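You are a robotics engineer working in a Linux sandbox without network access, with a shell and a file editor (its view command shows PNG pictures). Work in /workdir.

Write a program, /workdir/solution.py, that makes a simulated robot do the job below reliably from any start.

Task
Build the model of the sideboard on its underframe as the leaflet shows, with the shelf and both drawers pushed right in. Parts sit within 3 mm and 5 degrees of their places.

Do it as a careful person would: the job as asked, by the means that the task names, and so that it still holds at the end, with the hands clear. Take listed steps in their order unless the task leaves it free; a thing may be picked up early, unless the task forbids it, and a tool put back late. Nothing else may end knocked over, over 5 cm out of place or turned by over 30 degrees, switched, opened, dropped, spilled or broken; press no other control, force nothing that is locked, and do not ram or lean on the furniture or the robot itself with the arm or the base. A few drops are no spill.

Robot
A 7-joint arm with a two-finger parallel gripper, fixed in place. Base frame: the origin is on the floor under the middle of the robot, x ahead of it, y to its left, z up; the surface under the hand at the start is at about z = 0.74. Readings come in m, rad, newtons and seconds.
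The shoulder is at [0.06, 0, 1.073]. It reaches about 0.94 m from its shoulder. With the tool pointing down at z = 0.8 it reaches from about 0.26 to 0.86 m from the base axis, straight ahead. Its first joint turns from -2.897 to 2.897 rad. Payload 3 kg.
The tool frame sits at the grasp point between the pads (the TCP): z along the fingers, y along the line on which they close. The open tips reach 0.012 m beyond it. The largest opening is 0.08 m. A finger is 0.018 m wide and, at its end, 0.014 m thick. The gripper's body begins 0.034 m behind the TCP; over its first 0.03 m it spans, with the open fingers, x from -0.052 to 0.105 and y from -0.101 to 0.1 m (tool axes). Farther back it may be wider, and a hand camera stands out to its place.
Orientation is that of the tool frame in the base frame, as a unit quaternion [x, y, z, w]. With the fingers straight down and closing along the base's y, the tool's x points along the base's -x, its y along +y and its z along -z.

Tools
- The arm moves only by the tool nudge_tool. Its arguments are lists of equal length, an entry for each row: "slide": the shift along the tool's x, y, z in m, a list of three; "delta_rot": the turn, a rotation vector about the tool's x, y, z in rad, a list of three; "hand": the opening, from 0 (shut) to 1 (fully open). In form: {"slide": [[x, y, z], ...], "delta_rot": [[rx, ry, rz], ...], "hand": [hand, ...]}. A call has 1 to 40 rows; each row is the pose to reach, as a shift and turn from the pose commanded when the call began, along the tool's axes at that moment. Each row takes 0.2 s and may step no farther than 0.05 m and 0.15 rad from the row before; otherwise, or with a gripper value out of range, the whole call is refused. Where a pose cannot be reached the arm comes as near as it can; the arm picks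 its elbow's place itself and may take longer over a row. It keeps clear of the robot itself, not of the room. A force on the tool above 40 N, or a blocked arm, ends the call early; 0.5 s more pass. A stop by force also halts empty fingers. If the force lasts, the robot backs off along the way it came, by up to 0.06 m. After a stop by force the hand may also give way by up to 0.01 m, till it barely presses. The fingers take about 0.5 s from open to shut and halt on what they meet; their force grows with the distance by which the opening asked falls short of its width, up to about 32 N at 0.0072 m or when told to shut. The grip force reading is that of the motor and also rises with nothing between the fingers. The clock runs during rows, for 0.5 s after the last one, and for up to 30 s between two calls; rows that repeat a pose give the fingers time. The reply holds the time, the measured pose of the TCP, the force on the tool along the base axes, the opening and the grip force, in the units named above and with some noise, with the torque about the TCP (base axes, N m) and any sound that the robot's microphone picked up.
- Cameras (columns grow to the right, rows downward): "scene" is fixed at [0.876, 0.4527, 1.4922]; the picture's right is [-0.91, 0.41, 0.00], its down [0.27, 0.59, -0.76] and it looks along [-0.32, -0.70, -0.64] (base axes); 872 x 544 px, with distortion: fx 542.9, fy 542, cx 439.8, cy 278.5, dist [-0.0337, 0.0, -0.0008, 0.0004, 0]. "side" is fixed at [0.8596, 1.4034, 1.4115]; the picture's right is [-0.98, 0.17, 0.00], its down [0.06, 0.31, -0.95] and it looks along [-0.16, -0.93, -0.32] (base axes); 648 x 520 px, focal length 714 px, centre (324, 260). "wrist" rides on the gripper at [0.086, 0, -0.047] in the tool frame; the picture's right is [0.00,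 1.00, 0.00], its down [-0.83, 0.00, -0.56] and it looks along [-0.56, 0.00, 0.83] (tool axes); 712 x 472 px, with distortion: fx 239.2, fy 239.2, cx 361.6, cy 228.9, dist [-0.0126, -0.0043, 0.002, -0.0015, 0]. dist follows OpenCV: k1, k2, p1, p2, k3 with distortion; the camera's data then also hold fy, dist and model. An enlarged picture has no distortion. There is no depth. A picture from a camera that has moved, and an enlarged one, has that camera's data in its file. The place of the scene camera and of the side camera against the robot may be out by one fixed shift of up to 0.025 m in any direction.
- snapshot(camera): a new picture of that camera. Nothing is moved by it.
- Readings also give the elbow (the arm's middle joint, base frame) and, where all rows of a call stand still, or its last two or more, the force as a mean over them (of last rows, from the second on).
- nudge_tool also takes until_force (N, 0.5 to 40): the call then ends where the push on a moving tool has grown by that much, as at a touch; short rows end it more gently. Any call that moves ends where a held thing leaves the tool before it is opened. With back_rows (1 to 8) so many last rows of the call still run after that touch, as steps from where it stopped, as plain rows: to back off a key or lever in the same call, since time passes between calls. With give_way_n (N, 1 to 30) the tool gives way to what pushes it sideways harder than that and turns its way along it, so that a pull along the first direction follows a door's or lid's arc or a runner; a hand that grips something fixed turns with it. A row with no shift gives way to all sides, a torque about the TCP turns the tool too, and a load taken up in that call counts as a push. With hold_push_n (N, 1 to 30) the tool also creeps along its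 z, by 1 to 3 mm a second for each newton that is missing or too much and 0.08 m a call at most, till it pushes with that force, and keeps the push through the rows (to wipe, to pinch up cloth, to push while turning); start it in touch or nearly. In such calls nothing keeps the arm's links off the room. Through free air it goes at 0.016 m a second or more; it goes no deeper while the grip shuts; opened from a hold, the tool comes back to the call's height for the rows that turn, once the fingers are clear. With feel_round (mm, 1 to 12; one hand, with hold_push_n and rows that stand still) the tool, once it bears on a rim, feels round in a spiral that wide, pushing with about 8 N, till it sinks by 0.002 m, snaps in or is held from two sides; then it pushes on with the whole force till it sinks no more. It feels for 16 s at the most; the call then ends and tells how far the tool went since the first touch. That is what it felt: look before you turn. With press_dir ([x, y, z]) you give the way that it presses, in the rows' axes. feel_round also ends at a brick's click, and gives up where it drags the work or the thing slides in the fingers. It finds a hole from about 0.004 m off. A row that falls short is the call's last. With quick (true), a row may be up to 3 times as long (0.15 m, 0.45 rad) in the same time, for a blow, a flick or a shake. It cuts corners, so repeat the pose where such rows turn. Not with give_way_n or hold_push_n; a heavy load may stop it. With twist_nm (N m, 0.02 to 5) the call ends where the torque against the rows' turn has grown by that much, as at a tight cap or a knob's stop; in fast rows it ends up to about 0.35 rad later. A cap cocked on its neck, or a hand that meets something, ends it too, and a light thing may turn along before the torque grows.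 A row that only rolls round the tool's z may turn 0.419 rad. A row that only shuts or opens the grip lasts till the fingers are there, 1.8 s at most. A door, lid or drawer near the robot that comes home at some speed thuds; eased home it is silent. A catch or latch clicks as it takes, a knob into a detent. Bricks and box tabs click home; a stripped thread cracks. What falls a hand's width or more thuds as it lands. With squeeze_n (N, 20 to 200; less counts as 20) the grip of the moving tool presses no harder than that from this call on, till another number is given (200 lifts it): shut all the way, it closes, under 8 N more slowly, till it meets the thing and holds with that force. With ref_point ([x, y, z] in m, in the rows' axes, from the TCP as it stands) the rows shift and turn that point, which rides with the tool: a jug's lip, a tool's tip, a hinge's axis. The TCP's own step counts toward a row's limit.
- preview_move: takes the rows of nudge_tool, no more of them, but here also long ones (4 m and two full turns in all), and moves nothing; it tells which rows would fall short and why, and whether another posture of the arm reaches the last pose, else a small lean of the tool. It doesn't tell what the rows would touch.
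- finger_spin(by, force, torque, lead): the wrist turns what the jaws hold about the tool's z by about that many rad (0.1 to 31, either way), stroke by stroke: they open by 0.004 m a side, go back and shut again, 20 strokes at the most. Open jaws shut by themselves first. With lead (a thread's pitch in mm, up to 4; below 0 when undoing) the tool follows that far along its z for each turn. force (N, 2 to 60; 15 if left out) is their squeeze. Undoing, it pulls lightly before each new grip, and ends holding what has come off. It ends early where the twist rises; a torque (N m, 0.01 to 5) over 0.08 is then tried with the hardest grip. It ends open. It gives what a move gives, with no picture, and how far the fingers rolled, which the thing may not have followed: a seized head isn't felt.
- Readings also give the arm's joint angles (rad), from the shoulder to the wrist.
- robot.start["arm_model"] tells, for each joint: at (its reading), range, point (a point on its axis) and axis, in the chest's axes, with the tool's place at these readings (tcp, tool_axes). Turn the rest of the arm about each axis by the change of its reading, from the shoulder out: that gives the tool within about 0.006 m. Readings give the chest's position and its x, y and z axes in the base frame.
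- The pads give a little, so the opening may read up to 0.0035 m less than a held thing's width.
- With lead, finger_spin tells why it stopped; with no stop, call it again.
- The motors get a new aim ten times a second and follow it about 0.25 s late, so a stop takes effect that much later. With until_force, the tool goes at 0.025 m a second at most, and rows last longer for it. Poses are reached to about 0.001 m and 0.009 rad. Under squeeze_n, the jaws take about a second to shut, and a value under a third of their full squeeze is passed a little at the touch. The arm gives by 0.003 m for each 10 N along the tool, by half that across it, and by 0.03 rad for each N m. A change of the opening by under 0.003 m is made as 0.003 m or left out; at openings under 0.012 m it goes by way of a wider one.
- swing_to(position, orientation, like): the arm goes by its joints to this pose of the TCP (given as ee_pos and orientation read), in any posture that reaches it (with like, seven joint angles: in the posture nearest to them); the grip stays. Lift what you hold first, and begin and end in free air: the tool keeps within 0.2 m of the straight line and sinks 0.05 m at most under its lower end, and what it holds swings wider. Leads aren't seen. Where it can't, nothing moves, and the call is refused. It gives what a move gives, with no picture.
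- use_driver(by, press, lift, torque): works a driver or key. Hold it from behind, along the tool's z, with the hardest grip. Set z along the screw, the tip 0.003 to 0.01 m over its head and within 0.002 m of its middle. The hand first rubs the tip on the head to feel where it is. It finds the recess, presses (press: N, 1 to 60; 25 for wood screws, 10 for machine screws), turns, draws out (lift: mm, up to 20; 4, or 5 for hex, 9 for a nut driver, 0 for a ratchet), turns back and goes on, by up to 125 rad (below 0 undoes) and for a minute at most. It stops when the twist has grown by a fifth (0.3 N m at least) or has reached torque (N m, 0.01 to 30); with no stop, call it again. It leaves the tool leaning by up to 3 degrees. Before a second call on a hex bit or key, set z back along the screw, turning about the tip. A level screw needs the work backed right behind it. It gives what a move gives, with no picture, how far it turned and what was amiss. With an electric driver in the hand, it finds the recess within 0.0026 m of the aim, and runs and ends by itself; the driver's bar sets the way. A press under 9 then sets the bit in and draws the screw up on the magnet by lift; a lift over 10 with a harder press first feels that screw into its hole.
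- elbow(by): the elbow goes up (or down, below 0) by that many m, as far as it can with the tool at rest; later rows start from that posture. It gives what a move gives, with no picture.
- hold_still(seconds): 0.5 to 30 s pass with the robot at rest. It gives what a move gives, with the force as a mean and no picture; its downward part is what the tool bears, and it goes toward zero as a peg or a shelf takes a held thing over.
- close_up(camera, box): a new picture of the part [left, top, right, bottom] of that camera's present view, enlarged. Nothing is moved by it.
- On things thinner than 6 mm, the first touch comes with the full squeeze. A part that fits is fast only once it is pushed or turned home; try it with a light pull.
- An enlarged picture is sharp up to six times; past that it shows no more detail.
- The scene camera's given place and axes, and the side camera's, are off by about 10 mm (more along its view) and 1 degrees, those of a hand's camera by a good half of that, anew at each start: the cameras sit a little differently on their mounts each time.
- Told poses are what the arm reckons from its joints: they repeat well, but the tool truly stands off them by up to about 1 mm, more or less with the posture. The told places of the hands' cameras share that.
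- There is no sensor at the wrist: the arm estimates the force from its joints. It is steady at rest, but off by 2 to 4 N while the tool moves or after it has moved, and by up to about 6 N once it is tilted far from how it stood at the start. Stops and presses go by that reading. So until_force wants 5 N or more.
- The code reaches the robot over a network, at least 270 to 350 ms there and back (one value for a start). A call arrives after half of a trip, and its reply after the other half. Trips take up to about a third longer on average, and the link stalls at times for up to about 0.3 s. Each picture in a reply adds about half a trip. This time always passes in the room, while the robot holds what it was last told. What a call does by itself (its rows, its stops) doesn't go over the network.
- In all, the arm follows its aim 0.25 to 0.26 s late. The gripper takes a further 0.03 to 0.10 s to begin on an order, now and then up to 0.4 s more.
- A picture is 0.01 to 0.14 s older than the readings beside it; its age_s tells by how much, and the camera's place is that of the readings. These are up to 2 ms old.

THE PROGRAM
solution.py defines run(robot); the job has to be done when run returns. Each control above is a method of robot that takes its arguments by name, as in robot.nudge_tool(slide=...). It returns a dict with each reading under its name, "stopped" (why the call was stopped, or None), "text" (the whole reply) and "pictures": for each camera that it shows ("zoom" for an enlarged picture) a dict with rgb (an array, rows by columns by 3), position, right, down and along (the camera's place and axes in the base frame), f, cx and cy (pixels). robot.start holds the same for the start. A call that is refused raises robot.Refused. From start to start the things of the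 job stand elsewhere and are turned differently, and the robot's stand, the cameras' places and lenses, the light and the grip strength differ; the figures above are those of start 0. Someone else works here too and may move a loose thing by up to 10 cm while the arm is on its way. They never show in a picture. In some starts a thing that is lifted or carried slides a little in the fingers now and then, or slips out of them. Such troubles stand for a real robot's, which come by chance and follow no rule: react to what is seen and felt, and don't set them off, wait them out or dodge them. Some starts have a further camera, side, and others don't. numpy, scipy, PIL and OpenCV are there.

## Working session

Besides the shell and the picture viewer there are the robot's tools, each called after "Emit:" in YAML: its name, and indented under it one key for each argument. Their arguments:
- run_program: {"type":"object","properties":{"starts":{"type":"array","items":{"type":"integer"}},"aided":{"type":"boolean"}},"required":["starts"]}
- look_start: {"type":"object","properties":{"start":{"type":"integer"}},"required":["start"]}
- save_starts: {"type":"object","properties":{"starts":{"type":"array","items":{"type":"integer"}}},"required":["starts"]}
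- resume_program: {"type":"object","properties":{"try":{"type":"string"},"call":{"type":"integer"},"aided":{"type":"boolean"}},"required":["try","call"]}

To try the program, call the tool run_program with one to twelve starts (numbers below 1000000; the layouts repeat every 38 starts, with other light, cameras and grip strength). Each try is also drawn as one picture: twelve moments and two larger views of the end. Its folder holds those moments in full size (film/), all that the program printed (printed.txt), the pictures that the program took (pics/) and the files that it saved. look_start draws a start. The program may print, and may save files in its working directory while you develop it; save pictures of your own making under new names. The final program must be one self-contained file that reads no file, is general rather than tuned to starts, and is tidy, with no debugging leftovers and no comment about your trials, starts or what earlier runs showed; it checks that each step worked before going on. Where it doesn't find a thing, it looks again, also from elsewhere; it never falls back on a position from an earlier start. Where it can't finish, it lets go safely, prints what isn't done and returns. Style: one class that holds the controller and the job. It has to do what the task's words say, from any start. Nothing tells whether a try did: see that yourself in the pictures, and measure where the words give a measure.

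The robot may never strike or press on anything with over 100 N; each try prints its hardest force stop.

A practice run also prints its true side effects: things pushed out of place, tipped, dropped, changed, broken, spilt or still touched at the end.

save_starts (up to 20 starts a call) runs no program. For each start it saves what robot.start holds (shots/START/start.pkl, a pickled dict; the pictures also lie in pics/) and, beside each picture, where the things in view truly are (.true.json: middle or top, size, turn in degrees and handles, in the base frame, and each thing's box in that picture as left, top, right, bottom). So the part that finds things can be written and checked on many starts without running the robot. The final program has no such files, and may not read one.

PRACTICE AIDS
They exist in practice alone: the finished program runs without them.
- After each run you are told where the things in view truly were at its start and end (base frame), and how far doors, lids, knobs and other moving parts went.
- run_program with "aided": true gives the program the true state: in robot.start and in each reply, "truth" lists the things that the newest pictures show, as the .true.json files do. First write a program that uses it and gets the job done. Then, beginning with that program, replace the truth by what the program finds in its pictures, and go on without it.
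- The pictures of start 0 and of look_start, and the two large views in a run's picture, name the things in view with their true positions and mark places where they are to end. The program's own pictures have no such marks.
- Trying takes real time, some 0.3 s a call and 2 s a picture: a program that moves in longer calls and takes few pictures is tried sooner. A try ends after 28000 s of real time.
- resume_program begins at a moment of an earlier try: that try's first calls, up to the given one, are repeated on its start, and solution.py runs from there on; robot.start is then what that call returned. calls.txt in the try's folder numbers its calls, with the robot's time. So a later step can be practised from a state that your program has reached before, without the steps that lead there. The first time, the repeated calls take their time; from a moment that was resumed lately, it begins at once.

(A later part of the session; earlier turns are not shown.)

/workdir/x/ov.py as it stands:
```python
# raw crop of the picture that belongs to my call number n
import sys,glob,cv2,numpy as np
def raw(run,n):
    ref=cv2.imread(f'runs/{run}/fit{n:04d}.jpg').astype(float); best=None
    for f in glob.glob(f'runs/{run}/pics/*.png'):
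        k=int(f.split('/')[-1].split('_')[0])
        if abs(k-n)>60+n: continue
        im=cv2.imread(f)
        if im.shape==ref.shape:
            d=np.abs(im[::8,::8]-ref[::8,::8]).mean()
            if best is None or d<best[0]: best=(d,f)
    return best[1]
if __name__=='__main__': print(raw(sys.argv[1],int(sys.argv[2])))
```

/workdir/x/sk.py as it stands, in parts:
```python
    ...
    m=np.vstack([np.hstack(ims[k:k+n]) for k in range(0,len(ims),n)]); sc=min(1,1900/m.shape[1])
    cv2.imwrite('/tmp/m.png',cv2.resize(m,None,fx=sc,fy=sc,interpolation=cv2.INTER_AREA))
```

```bash
cd /workdir; ls runs/031_start27/pics | grep png | sed 's/.png//' | paste -sd' ' | cut -c1-700; grep -E "snapshot|close_up" runs/031_start27/calls.txt | awk '{printf "%s%s ",$1,substr($4,1,1)}' | cut -c1-400; grep -A12 "def raw" x/ov.py
```

```text
000_scene 000_side 000_wrist 003_wrist 006_wrist 010_wrist 013_wrist 018_wrist 021_wrist 024_wrist 026_wrist 031_wrist 037_wrist 040_wrist 049_wrist 052_wrist 055_wrist 061_wrist 063_wrist 070_wrist 074_wrist 079_zoom 085_wrist 092_wrist 095_wrist 097_wrist 098_wrist 100_zoom 102_wrist 108_wrist 113_wrist 119_wrist 124_wrist 130_wrist 136_wrist 141_wrist 147_wrist 168_wrist 175_wrist 177_wrist 183_wrist 185_wrist 188_wrist 190_wrist 191_wrist 192_zoom 193_zoom 247_zoom
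3s 5s 8s 10s 14s 16s 18s 20s 23s 28s 30s 37s 40s 42s 47s 49s 55s 58s 62c 67s 73s 75s 77s 78s 79c 81s 86s 91s 96s 101s 106s 111s 116s 121s 140s 146s 148s 153s 155s 157s 159s 160s 161c 162c 211c 
def raw(run,n):
    ref=cv2.imread(f'runs/{run}/fit{n:04d}.jpg').astype(float); best=None
    for f in glob.glob(f'runs/{run}/pics/*.png'):
        k=int(f.split('/')[-1].split('_')[0])
        if abs(k-n)>60+n: continue
        im=cv2.imread(f)
        if im.shape==ref.shape:
            d=np.abs(im[::8,::8]-ref[::8,::8]).mean()
            if best is None or d<best[0]: best=(d,f)
    return best[1]
if __name__=='__main__': print(raw(sys.argv[1],int(sys.argv[2])))
```

```bash
cd /workdir; cat > x/ex.py <<'EOF'
import sys,glob,cv2,numpy as np
def pic_of(run,call):
    calls=[int(l.split()[0]) for l in open(f'runs/{run}/calls.txt') if 'snapshot' in l or 'close_up' in l]
    fs=sorted((f for f in glob.glob(f'runs/{run}/pics/*.png') if not f.split('/')[-1].startswith('000')),key=lambda f:int(f.split('/')[-1].split('_')[0]))
    k=min(range(len(calls)),key=lambda k:abs(calls[k]-call)); return fs[k] if k<len(fs) else None
if __name__=='__main__':
    ims=[]
    for c in sys.argv[1].split(','):
        s,pic=c.split('#'); run=s if '_' in s else sys.argv[3]+'_start'+s if len(sys.argv)>3 else '031_start'+s
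        f=pic_of(run,int(pic))
        im=cv2.resize(cv2.imread(f),(620,390),interpolation=cv2.INTER_AREA) if f else np.zeros((390,620,3),np.uint8); cv2.putText(im,c,(10,30),0,.9,(0,0,255),2); ims.append(im)
    n=int(sys.argv[2])
    while len(ims)%n: ims.append(0*ims[0])
    m=np.vstack([np.hstack(ims[k:k+n]) for k in range(0,len(ims),n)]); sc=min(1,1900/m.shape[1])
    cv2.imwrite('/tmp/m.png',cv2.resize(m,None,fx=sc,fy=sc,interpolation=cv2.INTER_AREA))
EOF
python3 x/ex.py 26#559,28#728,30#364,36#638,27#79,36#318,28#443,30#273,30#457,36#539,32#308,37#683 4
```

```text
(no output)
```

View /tmp/m.png

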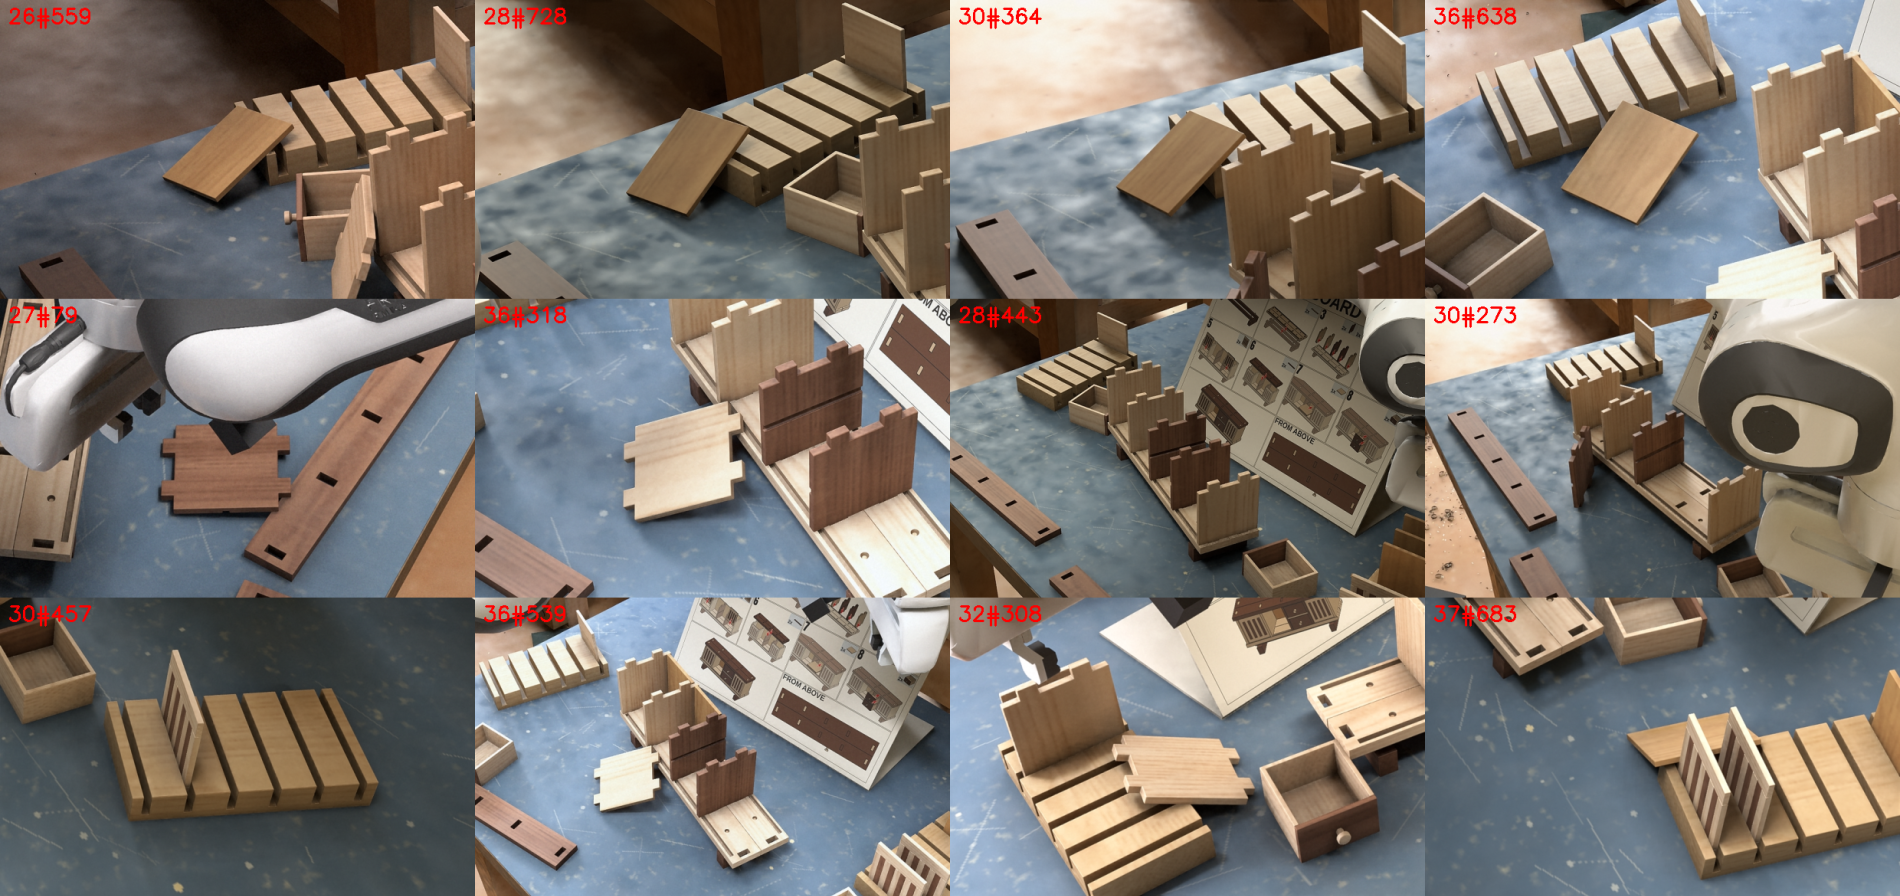

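```bash
cd /workdir; cat src/30_vision.py; sed -n 1,200p src/35_find.py
```

```text
# ---------------------------------------------------------------- pictures

EDGE_CONTRAST = 0.07
PIXEL_NOISE = 1.0


def project(view, points):
    """Pixels of base-frame points; points behind the camera land far outside."""
    local = (points - view.pose[:3, 3]) @ view.pose[:3, :3]
    depth = np.maximum(local[..., 2], 1e-3)
    x, y = local[..., 0] / depth, local[..., 1] / depth
    r2 = x * x + y * y
    k1, k2, p1, p2 = view.dist[:4]
    gain = np.where(r2 < 3.6, 1 + k1 * r2 + k2 * r2 * r2, 50.0)
    u = x * gain + 2 * p1 * x * y + p2 * (r2 + 2 * x * x)
    v = y * gain + p1 * (r2 + 2 * y * y) + 2 * p2 * x * y
    return np.stack([view.fx * u + view.cx, view.fy * v + view.cy], -1)


def in_picture(view, pixels, margin=3):
    rows, cols = view.image.shape[:2]
    return ((pixels[..., 0] > margin) & (pixels[..., 0] < cols - 1 - margin)
            & (pixels[..., 1] > margin) & (pixels[..., 1] < rows - 1 - margin))


def sample(image, pixels):
    grid = pixels.reshape(len(pixels), -1, 2).astype(np.float32)
    values = cv2.remap(image, grid, None, cv2.INTER_LINEAR, borderMode=cv2.BORDER_REPLICATE)
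    return values.reshape(pixels.shape[:-1] + image.shape[2:])


def hidden(eye, points, solids, margin=0.0):
    """Which points do the solids, pairs of pose and boxes, hide from the eye?"""
    result = np.zeros(len(points), bool)
    for where, boxes in solids:
        origin = (eye - where[:3, 3]) @ where[:3, :3]
        rays = (points - eye) @ where[:3, :3]
        rays[np.abs(rays) < 1e-9] = 1e-9
        grown = boxes + np.array([[-margin], [margin]])
        hull = np.array([[grown[:, 0].min(0), grown[:, 1].max(0)]])
        chosen = np.flatnonzero(~result)
        for group in (hull, grown):
            t = (group[None] - origin) / rays[chosen, None, None]
            enter, leave = t.min(2).max(2), t.max(2).min(2)
            chosen = chosen[((enter < leave) & (enter < 1) & (leave > 0)).any(1)]
        result[chosen] = True
    return result


def visible_edges(view, shape, where, others):
    """The edge points of a shape that this view shows."""
    points = apply(where, shape.points)
    index = np.flatnonzero(in_picture(view, project(view, points)))
    eye = view.pose[:3, 3]
    lifted = apply(where, shape.points[index] + 0.1 * MM * shape.outward[index])
    index = index[~hidden(eye, lifted, placed(shape, where))]
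    index = index[~hidden(eye, points[index], view.hand)]
    return index[~hidden(eye, points[index], others, -0.2 * MM)]


def edge_profiles(view, shape, where, index, reach, taps):
    """Edge strength across each edge point, and how its pixel offset follows the pose.

    The pose changes by a shift and a turn along the shape's own axes.
    """
    points, along = shape.points[index], shape.along[index]
    probes = np.stack([points, points + MM * along] + [points + MM * e for e in np.eye(3)])
    pixels = project(view, apply(where, probes))
    tangent = pixels[1] - pixels[0]
    normal = tangent[:, ::-1] * (1, -1) / (norm(tangent)[:, None] + 1e-9)
    slope = np.einsum("knj,nj->nk", pixels[2:] - pixels[0], normal) / MM
    jacobian = np.hstack([slope, np.cross(points, slope)])
    step = np.maximum(reach(jacobian) / taps, 0.6)
    across = np.arange(-taps - 2, taps + 3)[None, None, :, None] * (step[:, None] * normal)[:, None, None]
    lengthwise = np.linspace(-0.8, 0.8, 5)[None, :, None, None] * tangent[:, None, None]
    colour = sample(view.image, pixels[0][:, None, None] + lengthwise + across).mean(1)
    level = cv2.blur(colour.mean(2), (7, 1))[:, 1:-1]
    strength = norm(colour[:, 2:] - colour[:, :-2]) / (level + 25)
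    strength *= (norm(tangent) > 0.35 * norm(slope) * MM)[:, None]
    return strength, jacobian, step


def edge_peaks(strength):
    """Clearness (0 to 1) and exact place of each peak of the profiles."""
    left, mid, right = strength[:, :-2], strength[:, 1:-1], strength[:, 2:]
    peak = (mid > left) & (mid >= right)
    clear = peak * mid ** 2 / (mid ** 2 + EDGE_CONTRAST ** 2)
    place = np.where(peak, 0.5 * (right - left) / np.maximum(2 * mid - left - right, 1e-9), 0)
    return clear, place + np.arange(mid.shape[1]) - mid.shape[1] // 2


def search_pose(views, shape, where, others, ranges, cells=6):
    """The pose on a grid of the given half ranges whose edges the pictures support best."""
    ranges = np.asarray(ranges, float)
    axes = [np.linspace(-r, r, 2 * cells + 1) if r else [0.0] for r in ranges]
    grid = np.array(list(itertools.product(*axes)))
    score = np.zeros(len(grid))
    taps = 4 * cells
    for view in views:
        index = visible_edges(view, shape, where, others)
        index = index[::1 + len(index) // 400]
        if not len(index):
            continue
        strength, jacobian, step = edge_profiles(view, shape, where, index, lambda j: np.abs(j) @ ranges, taps)
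        clear = edge_peaks(strength)[0].astype(np.float32)
        clear = cv2.GaussianBlur(cv2.dilate(clear, np.ones((1, 3))), (5, 1), 1.0)
        place = np.rint((jacobian / step[:, None]) @ grid.T).astype(int) + taps
        score += shape.weight[index] @ np.take_along_axis(clear, np.clip(place, 0, 2 * taps), 1)
    score *= 1 - 0.01 * ((grid / np.maximum(ranges, 1e-9)) ** 2).sum(1)
    best = grid[np.argmax(score)]
    return where @ pose(best[:3], best[3:])


def edge_length(view, shape, where, index):
    """How many pixels these edge points cover; edges that fall together count once."""
    ends = shape.points[index, None] + 2 * MM * np.array([[-1], [1]]) * shape.along[index, None]
    canvas = np.zeros(view.image.shape[:2], np.uint8)
    cv2.polylines(canvas, list(np.rint(project(view, apply(where, ends))).astype(np.int32)), False, 1, 2)
    return canvas.sum() / 3


def fit_pose(views, shape, where, others, spread, expected=None):
    """Refine a pose till the shape's edges lie on those in the pictures.

    spread is how far each freedom is likely to be from the expected pose. The result tells the pose,
    the share of edges that were met (support) and their length less half of the rest's (worth).
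    """
    spread = np.maximum(spread, 1e-7)
    expected = where if expected is None else expected
    seen = [(view, visible_edges(view, shape, where, others)) for view in views]
    seen = [(view, index) for view, index in seen if len(index)]
    result = SimpleNamespace(pose=where, support=0.0, worth=0.0, count=0, doubt=spread)
    if not seen:
        return result
    weight = np.concatenate([shape.weight[index] for _, index in seen])
    for width in (3.0, 2.0, 1.3, 1.0):
        parts = [edge_profiles(view, shape, where, index, lambda j: np.full(len(j), 7.0), 7) for view, index in seen]
        strength, jacobian, _ = (np.concatenate(p) for p in zip(*parts))
        clear, place = edge_peaks(strength)
        off = inv(expected) @ where
        off = np.r_[off[:3, 3], rotvec(off)]
        change = np.zeros(6)
        rows = np.arange(len(clear))
        for _ in range(4):
            miss = place - (jacobian @ change)[:, None]
            trust = clear * np.exp(-0.5 * (miss / width) ** 2)
            pick = trust.argmax(1)
            trust = trust[rows, pick] * weight / PIXEL_NOISE ** 2
            normal = (jacobian.T * trust) @ jacobian + np.diag(spread ** -2.0)
            change = np.linalg.solve(normal, jacobian.T @ (trust * place[rows, pick]) - off / spread ** 2)
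        where = where @ pose(change[:3], change[3:])
    met = clear[rows, pick] * (np.abs(miss[rows, pick]) < 1.2)
    result.pose, result.count = where, len(met)
    result.support = float(met @ weight / weight.sum())
    result.worth = sum(edge_length(view, shape, where, index[part > 0.5]) - 0.5 * edge_length(view, shape, where, index[part <= 0.5])
                       for (view, index), part in zip(seen, np.split(met, np.cumsum([len(index) for _, index in seen]))))
    result.doubt = np.sqrt(np.diag(np.linalg.inv(normal)))
    result.detail = (seen, place[rows, pick], jacobian, trust)  #DEV
    return result


def settle(views, shape, where, others):
    """Fit all six freedoms of a shape, from a rough guess of its pose."""
    middle = pose(shape.points.mean(0))
    shape, where = join([(shape, inv(middle))]), where @ middle
    ranges = np.r_[1, 1, 1, 1 / np.array([norm(np.delete(shape.points, k, 1)).max() for k in range(3)])]
    for way in (9 * MM, 5 * MM, 3 * MM):
        for freedoms in ((0, 0, 1, 1, 1, 0), (1, 1, 0, 0, 0, 1)):
            where = search_pose(views, shape, where, others, way * ranges * freedoms, 5)
    for _ in range(2):
        fit = fit_pose(views, shape, where, others, 2 * MM * ranges)
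        where = fit.pose
    fit.pose = where @ inv(middle)
    return fit

def make_view(picture, opening, correction):
    """A picture of the wrist camera, with the tool's pose and what the hand hides."""
    axes = np.stack([picture["right"], picture["down"], picture["along"]], 1)
    told = pose(picture["position"], Rotation.from_matrix(axes).as_matrix())
    tool = told @ inv(CAMERA_MOUNT)
    return SimpleNamespace(image=cv2.GaussianBlur(picture["rgb"].astype(np.float32), (0, 0), 0.6),
                           told=told, pose=told @ correction, tool=tool, hand=[(tool, hand_boxes(opening)[:7])],
                           fx=picture["f"], fy=picture.get("fy", picture["f"]), cx=picture["cx"], cy=picture["cy"],
                           dist=np.array(picture.get("dist", np.zeros(5)), float))


def rays_of(view, pixels):
    """Directions in the camera's frame, one unit deep, of these pixels."""
    matrix = np.array([[view.fx, 0, view.cx], [0, view.fy, view.cy], [0, 0, 1]])
    plane = cv2.undistortPointsIter(np.asarray(pixels, float).reshape(-1, 1, 2), matrix, view.dist, None, None, (3, 30, 1e-9))
    return np.c_[plane[:, 0], np.ones(len(plane))]


def level_grid(middle, reach, cell, height):
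    """A square of points at one height; the first index runs along x, the second along y."""
    ticks = np.arange(-reach, reach, cell)
    return np.stack(np.meshgrid(middle[0] + ticks, middle[1] + ticks, [height], indexing="ij"), -1)[:, :, 0].astype(np.float32)


def top_view(view, grid):
    """The picture as if all that it shows lay on the grid, and where that is in sight."""
    rows, cols = view.image.shape[:2]
    coarse = np.stack(np.meshgrid(np.arange(4, cols, 8), np.arange(4, rows, 8)), -1)
    covered = hidden(view.pose[:3, 3], apply(view.pose, 0.2 * rays_of(view, coarse)), view.hand, 2 * MM)
    covered = cv2.resize(covered.reshape(coarse.shape[:2]).astype(np.float32), (cols, rows))
    pixels = project(view, grid).astype(np.float32)
    return sample(view.image, pixels), in_picture(view, pixels) & (sample(covered, pixels) < 0.1)


def brightness(views, points, others):
    """The mean brightness of each row of points, over the views that show them all."""
    found = []
    for view in views:
        pixels = project(view, points)
        if in_picture(view, pixels).all() and not hidden(view.pose[:3, 3], points.reshape(-1, 3), view.hand + others).any():
            found.append(sample(view.image, pixels).mean((1, 2)) / norm(points[0, 0] - view.pose[:3, 3]) ** 4)
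    return np.sum(found, 0) if found else np.ones(len(points))


def blueness(colour):
    return np.log((colour[..., 2] + 12) / (colour[..., 0] + 12))


def match_specks(views, middle, height, search):
    """Marks on the table top that several views show: their number, the view's and the pixel."""
    cell, half = 1.25 * MM, 12
    grid = level_grid(middle, 0.55, cell, height)
    steps = int(search / cell)
    tops = [top_view(view, grid) for view in views]
    table = np.percentile(np.concatenate([blueness(image)[seen][::50] for image, seen in tops]), 85)
    maps = []
    for view, (image, seen) in zip(views, tops):
        bare = (blueness(cv2.blur(image, (5, 5))) > table - 0.3).astype(np.uint8)
        bare = cv2.morphologyEx(bare, cv2.MORPH_CLOSE, np.ones((7, 7)))
        bare &= seen & (norm(grid[..., :2] - view.pose[:2, 3]) < 1.1 * (view.pose[2, 3] - height))
        grey = np.log(image.mean(-1) + 10)
        maps.append((cv2.GaussianBlur(grey, (0, 0), 1) - cv2.GaussianBlur(grey, (0, 0), 4), cv2.erode(bare, np.ones((2 * half + 3,) * 2))))
    border = half + steps + 1
    unused = np.pad(np.ones(np.array(grid.shape[:2]) - 2 * border, np.uint8), border)
    found, number = [], 0
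    for marks, bare in maps:
        corners = cv2.goodFeaturesToTrack(marks, 70, 0.05, 14, mask=bare & unused, blockSize=9)
        for j, i in ([] if corners is None else corners[:, 0].astype(int)):
            unused[i - half:i + half, j - half:j + half] = 0
            patch = marks[i - half:i + half + 1, j - half:j + half + 1]
            sightings = []
            for index, (other, other_bare) in enumerate(maps):
                if other_bare[i, j]:
                    window = other[i - half - steps:i + half + steps + 1, j - half - steps:j + half + steps + 1]
                    peak = best_match(cv2.matchTemplate(window, patch, cv2.TM_CCOEFF_NORMED))
                    if peak is not None:
                        sightings.append((number, index, *project(views[index], grid[i, j] + np.r_[peak - steps, 0] * cell)))
            if len(sightings) > 1:
                found, number = found + sightings, number + 1
    return np.array(found).reshape(-1, 4)


def best_match(scores):
    """Row and column of a clear, round peak, to a fraction of a cell."""
    _, top, _, (j, i) = cv2.minMaxLoc(scores)
    if top < 0.72 or not (0 < i < len(scores) - 1 and 0 < j < len(scores) - 1):
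        return None
    s = scores[i - 1:i + 2, j - 1:j + 2]
    mixed = (s[0, 0] + s[2, 2] - s[0, 2] - s[2, 0]) / 4
    curve = np.array([[s[0, 1] - 2 * top + s[2, 1], mixed], [mixed, s[1, 0] - 2 * top + s[1, 2]]])
    if np.linalg.eigvalsh(curve)[1] > -0.03:
        return None
    return (i, j) - np.linalg.solve(curve, [(s[2, 1] - s[0, 1]) / 2, (s[1, 2] - s[1, 0]) / 2])


def calibrate(views, middle):
    """How the wrist camera sits on its mount, the table's height and the number of marks that agree.

    The answer is the one with which all views put each mark of the table top at the same place.
    """
    values = np.r_[np.zeros(6), TABLE_HEIGHT]
    told = np.array([view.told for view in views])
    agreeing = 0
    for search in (28 * MM, 6 * MM, 3 * MM):
        found = match_specks(views, middle, values[6], search)
        if len(found) < 30:
            break
        mark, index = found[:, :2].T.astype(int)
        rays = rays_of(views[0], found[:, 2:])

        def misses(trial):
            cameras = (told @ pose(trial[:3], trial[3:6]))[index]
            way = np.einsum("nij,nj->ni", cameras[:, :3, :3], rays)
            above = cameras[:, 2, 3:] - trial[6]
            spots = cameras[:, :2, 3] - way[:, :2] * above / way[:, 2:]
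            means = np.stack([np.bincount(mark, column) for column in spots.T], 1) / np.bincount(mark)[:, None]
            return np.r_[((spots - means[mark]) * 0.3 / above).ravel(), np.full(60, trial[6] - TABLE_HEIGHT)] / MM

        for scale in (search / MM / 6, 0.4):
            values = least_squares(misses, values, loss="cauchy", f_scale=scale, x_scale=MM).x
        agreeing = int((np.abs(misses(values)[:2 * len(mark)]) < 0.5).sum() // 2)
        for view in views:
            view.pose = view.told @ pose(values[:3], values[3:6])
    return pose(values[:3], values[3:6]), values[6], agreeing


def level_edges(views, grid):
    """The edges that the views agree on at the grid's height, as complex numbers of twice their angle."""
    total, count = np.zeros(grid.shape[:2], np.complex64), np.full(grid.shape[:2], 0.6, np.float32)
    for view in views:
        image, seen = top_view(view, grid)
        along_x, along_y = cv2.Sobel(image, -1, 0, 1) / 4, cv2.Sobel(image, -1, 1, 0) / 4
        edges = ((along_x + 1j * along_y) ** 2).sum(-1)
        faint = (2 * EDGE_CONTRAST * (cv2.blur(image.mean(-1), (5, 5)) + 25)) ** 2
        weight = seen / (1 + (norm(grid - view.pose[:3, 3]) / 0.6) ** 4)
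        total += weight * edges / (np.abs(edges) + faint)
        count += weight
    return gaussian_filter(total / count, 0.8)


def likely_poses(views, shape, table, levels, middle, reach, turn, count):
    """Poses of a shape on the table that suit the edges at these levels over it (mm)."""
    points, along = shape.points, shape.along
    radius = norm(points[:, :2]).max()
    cell = max(2 * MM, radius / 70)
    layers = []
    for level in np.array(levels) * MM:
        grid = level_grid(middle, (fft.next_fast_len(int(2 * (reach + radius) / cell)) - 0.5) * cell / 2, cell, table + level)
        chosen = (np.abs(points[:, 2] - level) < 4 * MM) & (np.abs(along[:, 2]) < 0.9)
        layers.append((fft.fft2(level_edges(views, grid)), points[chosen, 0] + 1j * points[chosen, 1],
                       -np.exp(2j * np.arctan2(along[chosen, 1], along[chosen, 0]))))
    best, best_yaw = np.full(grid.shape[:2], -np.inf), np.zeros(grid.shape[:2])
    for yaw in np.arange(0, turn, min(2.5 * cell / radius, 0.08)):
        spectrum = 0
        for edges, spots, angles in layers:
            pattern = np.zeros(edges.shape, np.complex64)
            cells = spots * np.exp(1j * yaw) / cell
            np.add.at(pattern, (np.rint(cells.real).astype(int), np.rint(cells.imag).astype(int)), angles * np.exp(2j * yaw))
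            spectrum = spectrum + edges * fft.fft2(pattern).conj()
        score = fft.ifft2(spectrum).real
        best_yaw[score > best] = yaw
        best = np.maximum(best, score)
    best[norm(grid[..., :2] - middle[:2]) > reach] = -np.inf
    poses = []
    for _ in range(count):
        peak = np.unravel_index(best.argmax(), best.shape)
        poses.append(flat(*grid[peak][:2], table, best_yaw[peak]))
        best[norm(grid[..., :2] - grid[peak][:2]) < radius / 6] = -np.inf
    return poses
```

```bash
cd /workdir; wc -l src/*.py; ls; ls runs | tail -5
```

```text
    61 src/10_geom.py
   132 src/15_arm.py
    69 src/17_joints.py
   142 src/20_shapes.py
   126 src/25_kit.py
   176 src/30_vision.py
   171 src/35_find.py
   287 src/50_robot.py
   106 src/60_handle.py
   256 src/65_handle.py
   282 src/70_job.py
     4 src/80_run.py
    83 src/90_dev.py
  1895 total
bc.sh
bl.sh
brief.sh
build.py
calan.pkl
cals.pkl
dev.py
dim.py
dr.py
dr.sh
e1.py
e2.py
e3.py
e4.py
ik.py
layouts.pkl
models.pkl
mont.py
old
pics
q.py
q2.py
q3.py
q4.py
runs
shots
sim.py
simall.sh
solution.py
src
start0
sub.py
t_cal.py
t_find.py
truth.py
v
x
031_start34
031_start35
031_start36
031_start37
031_start7
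```

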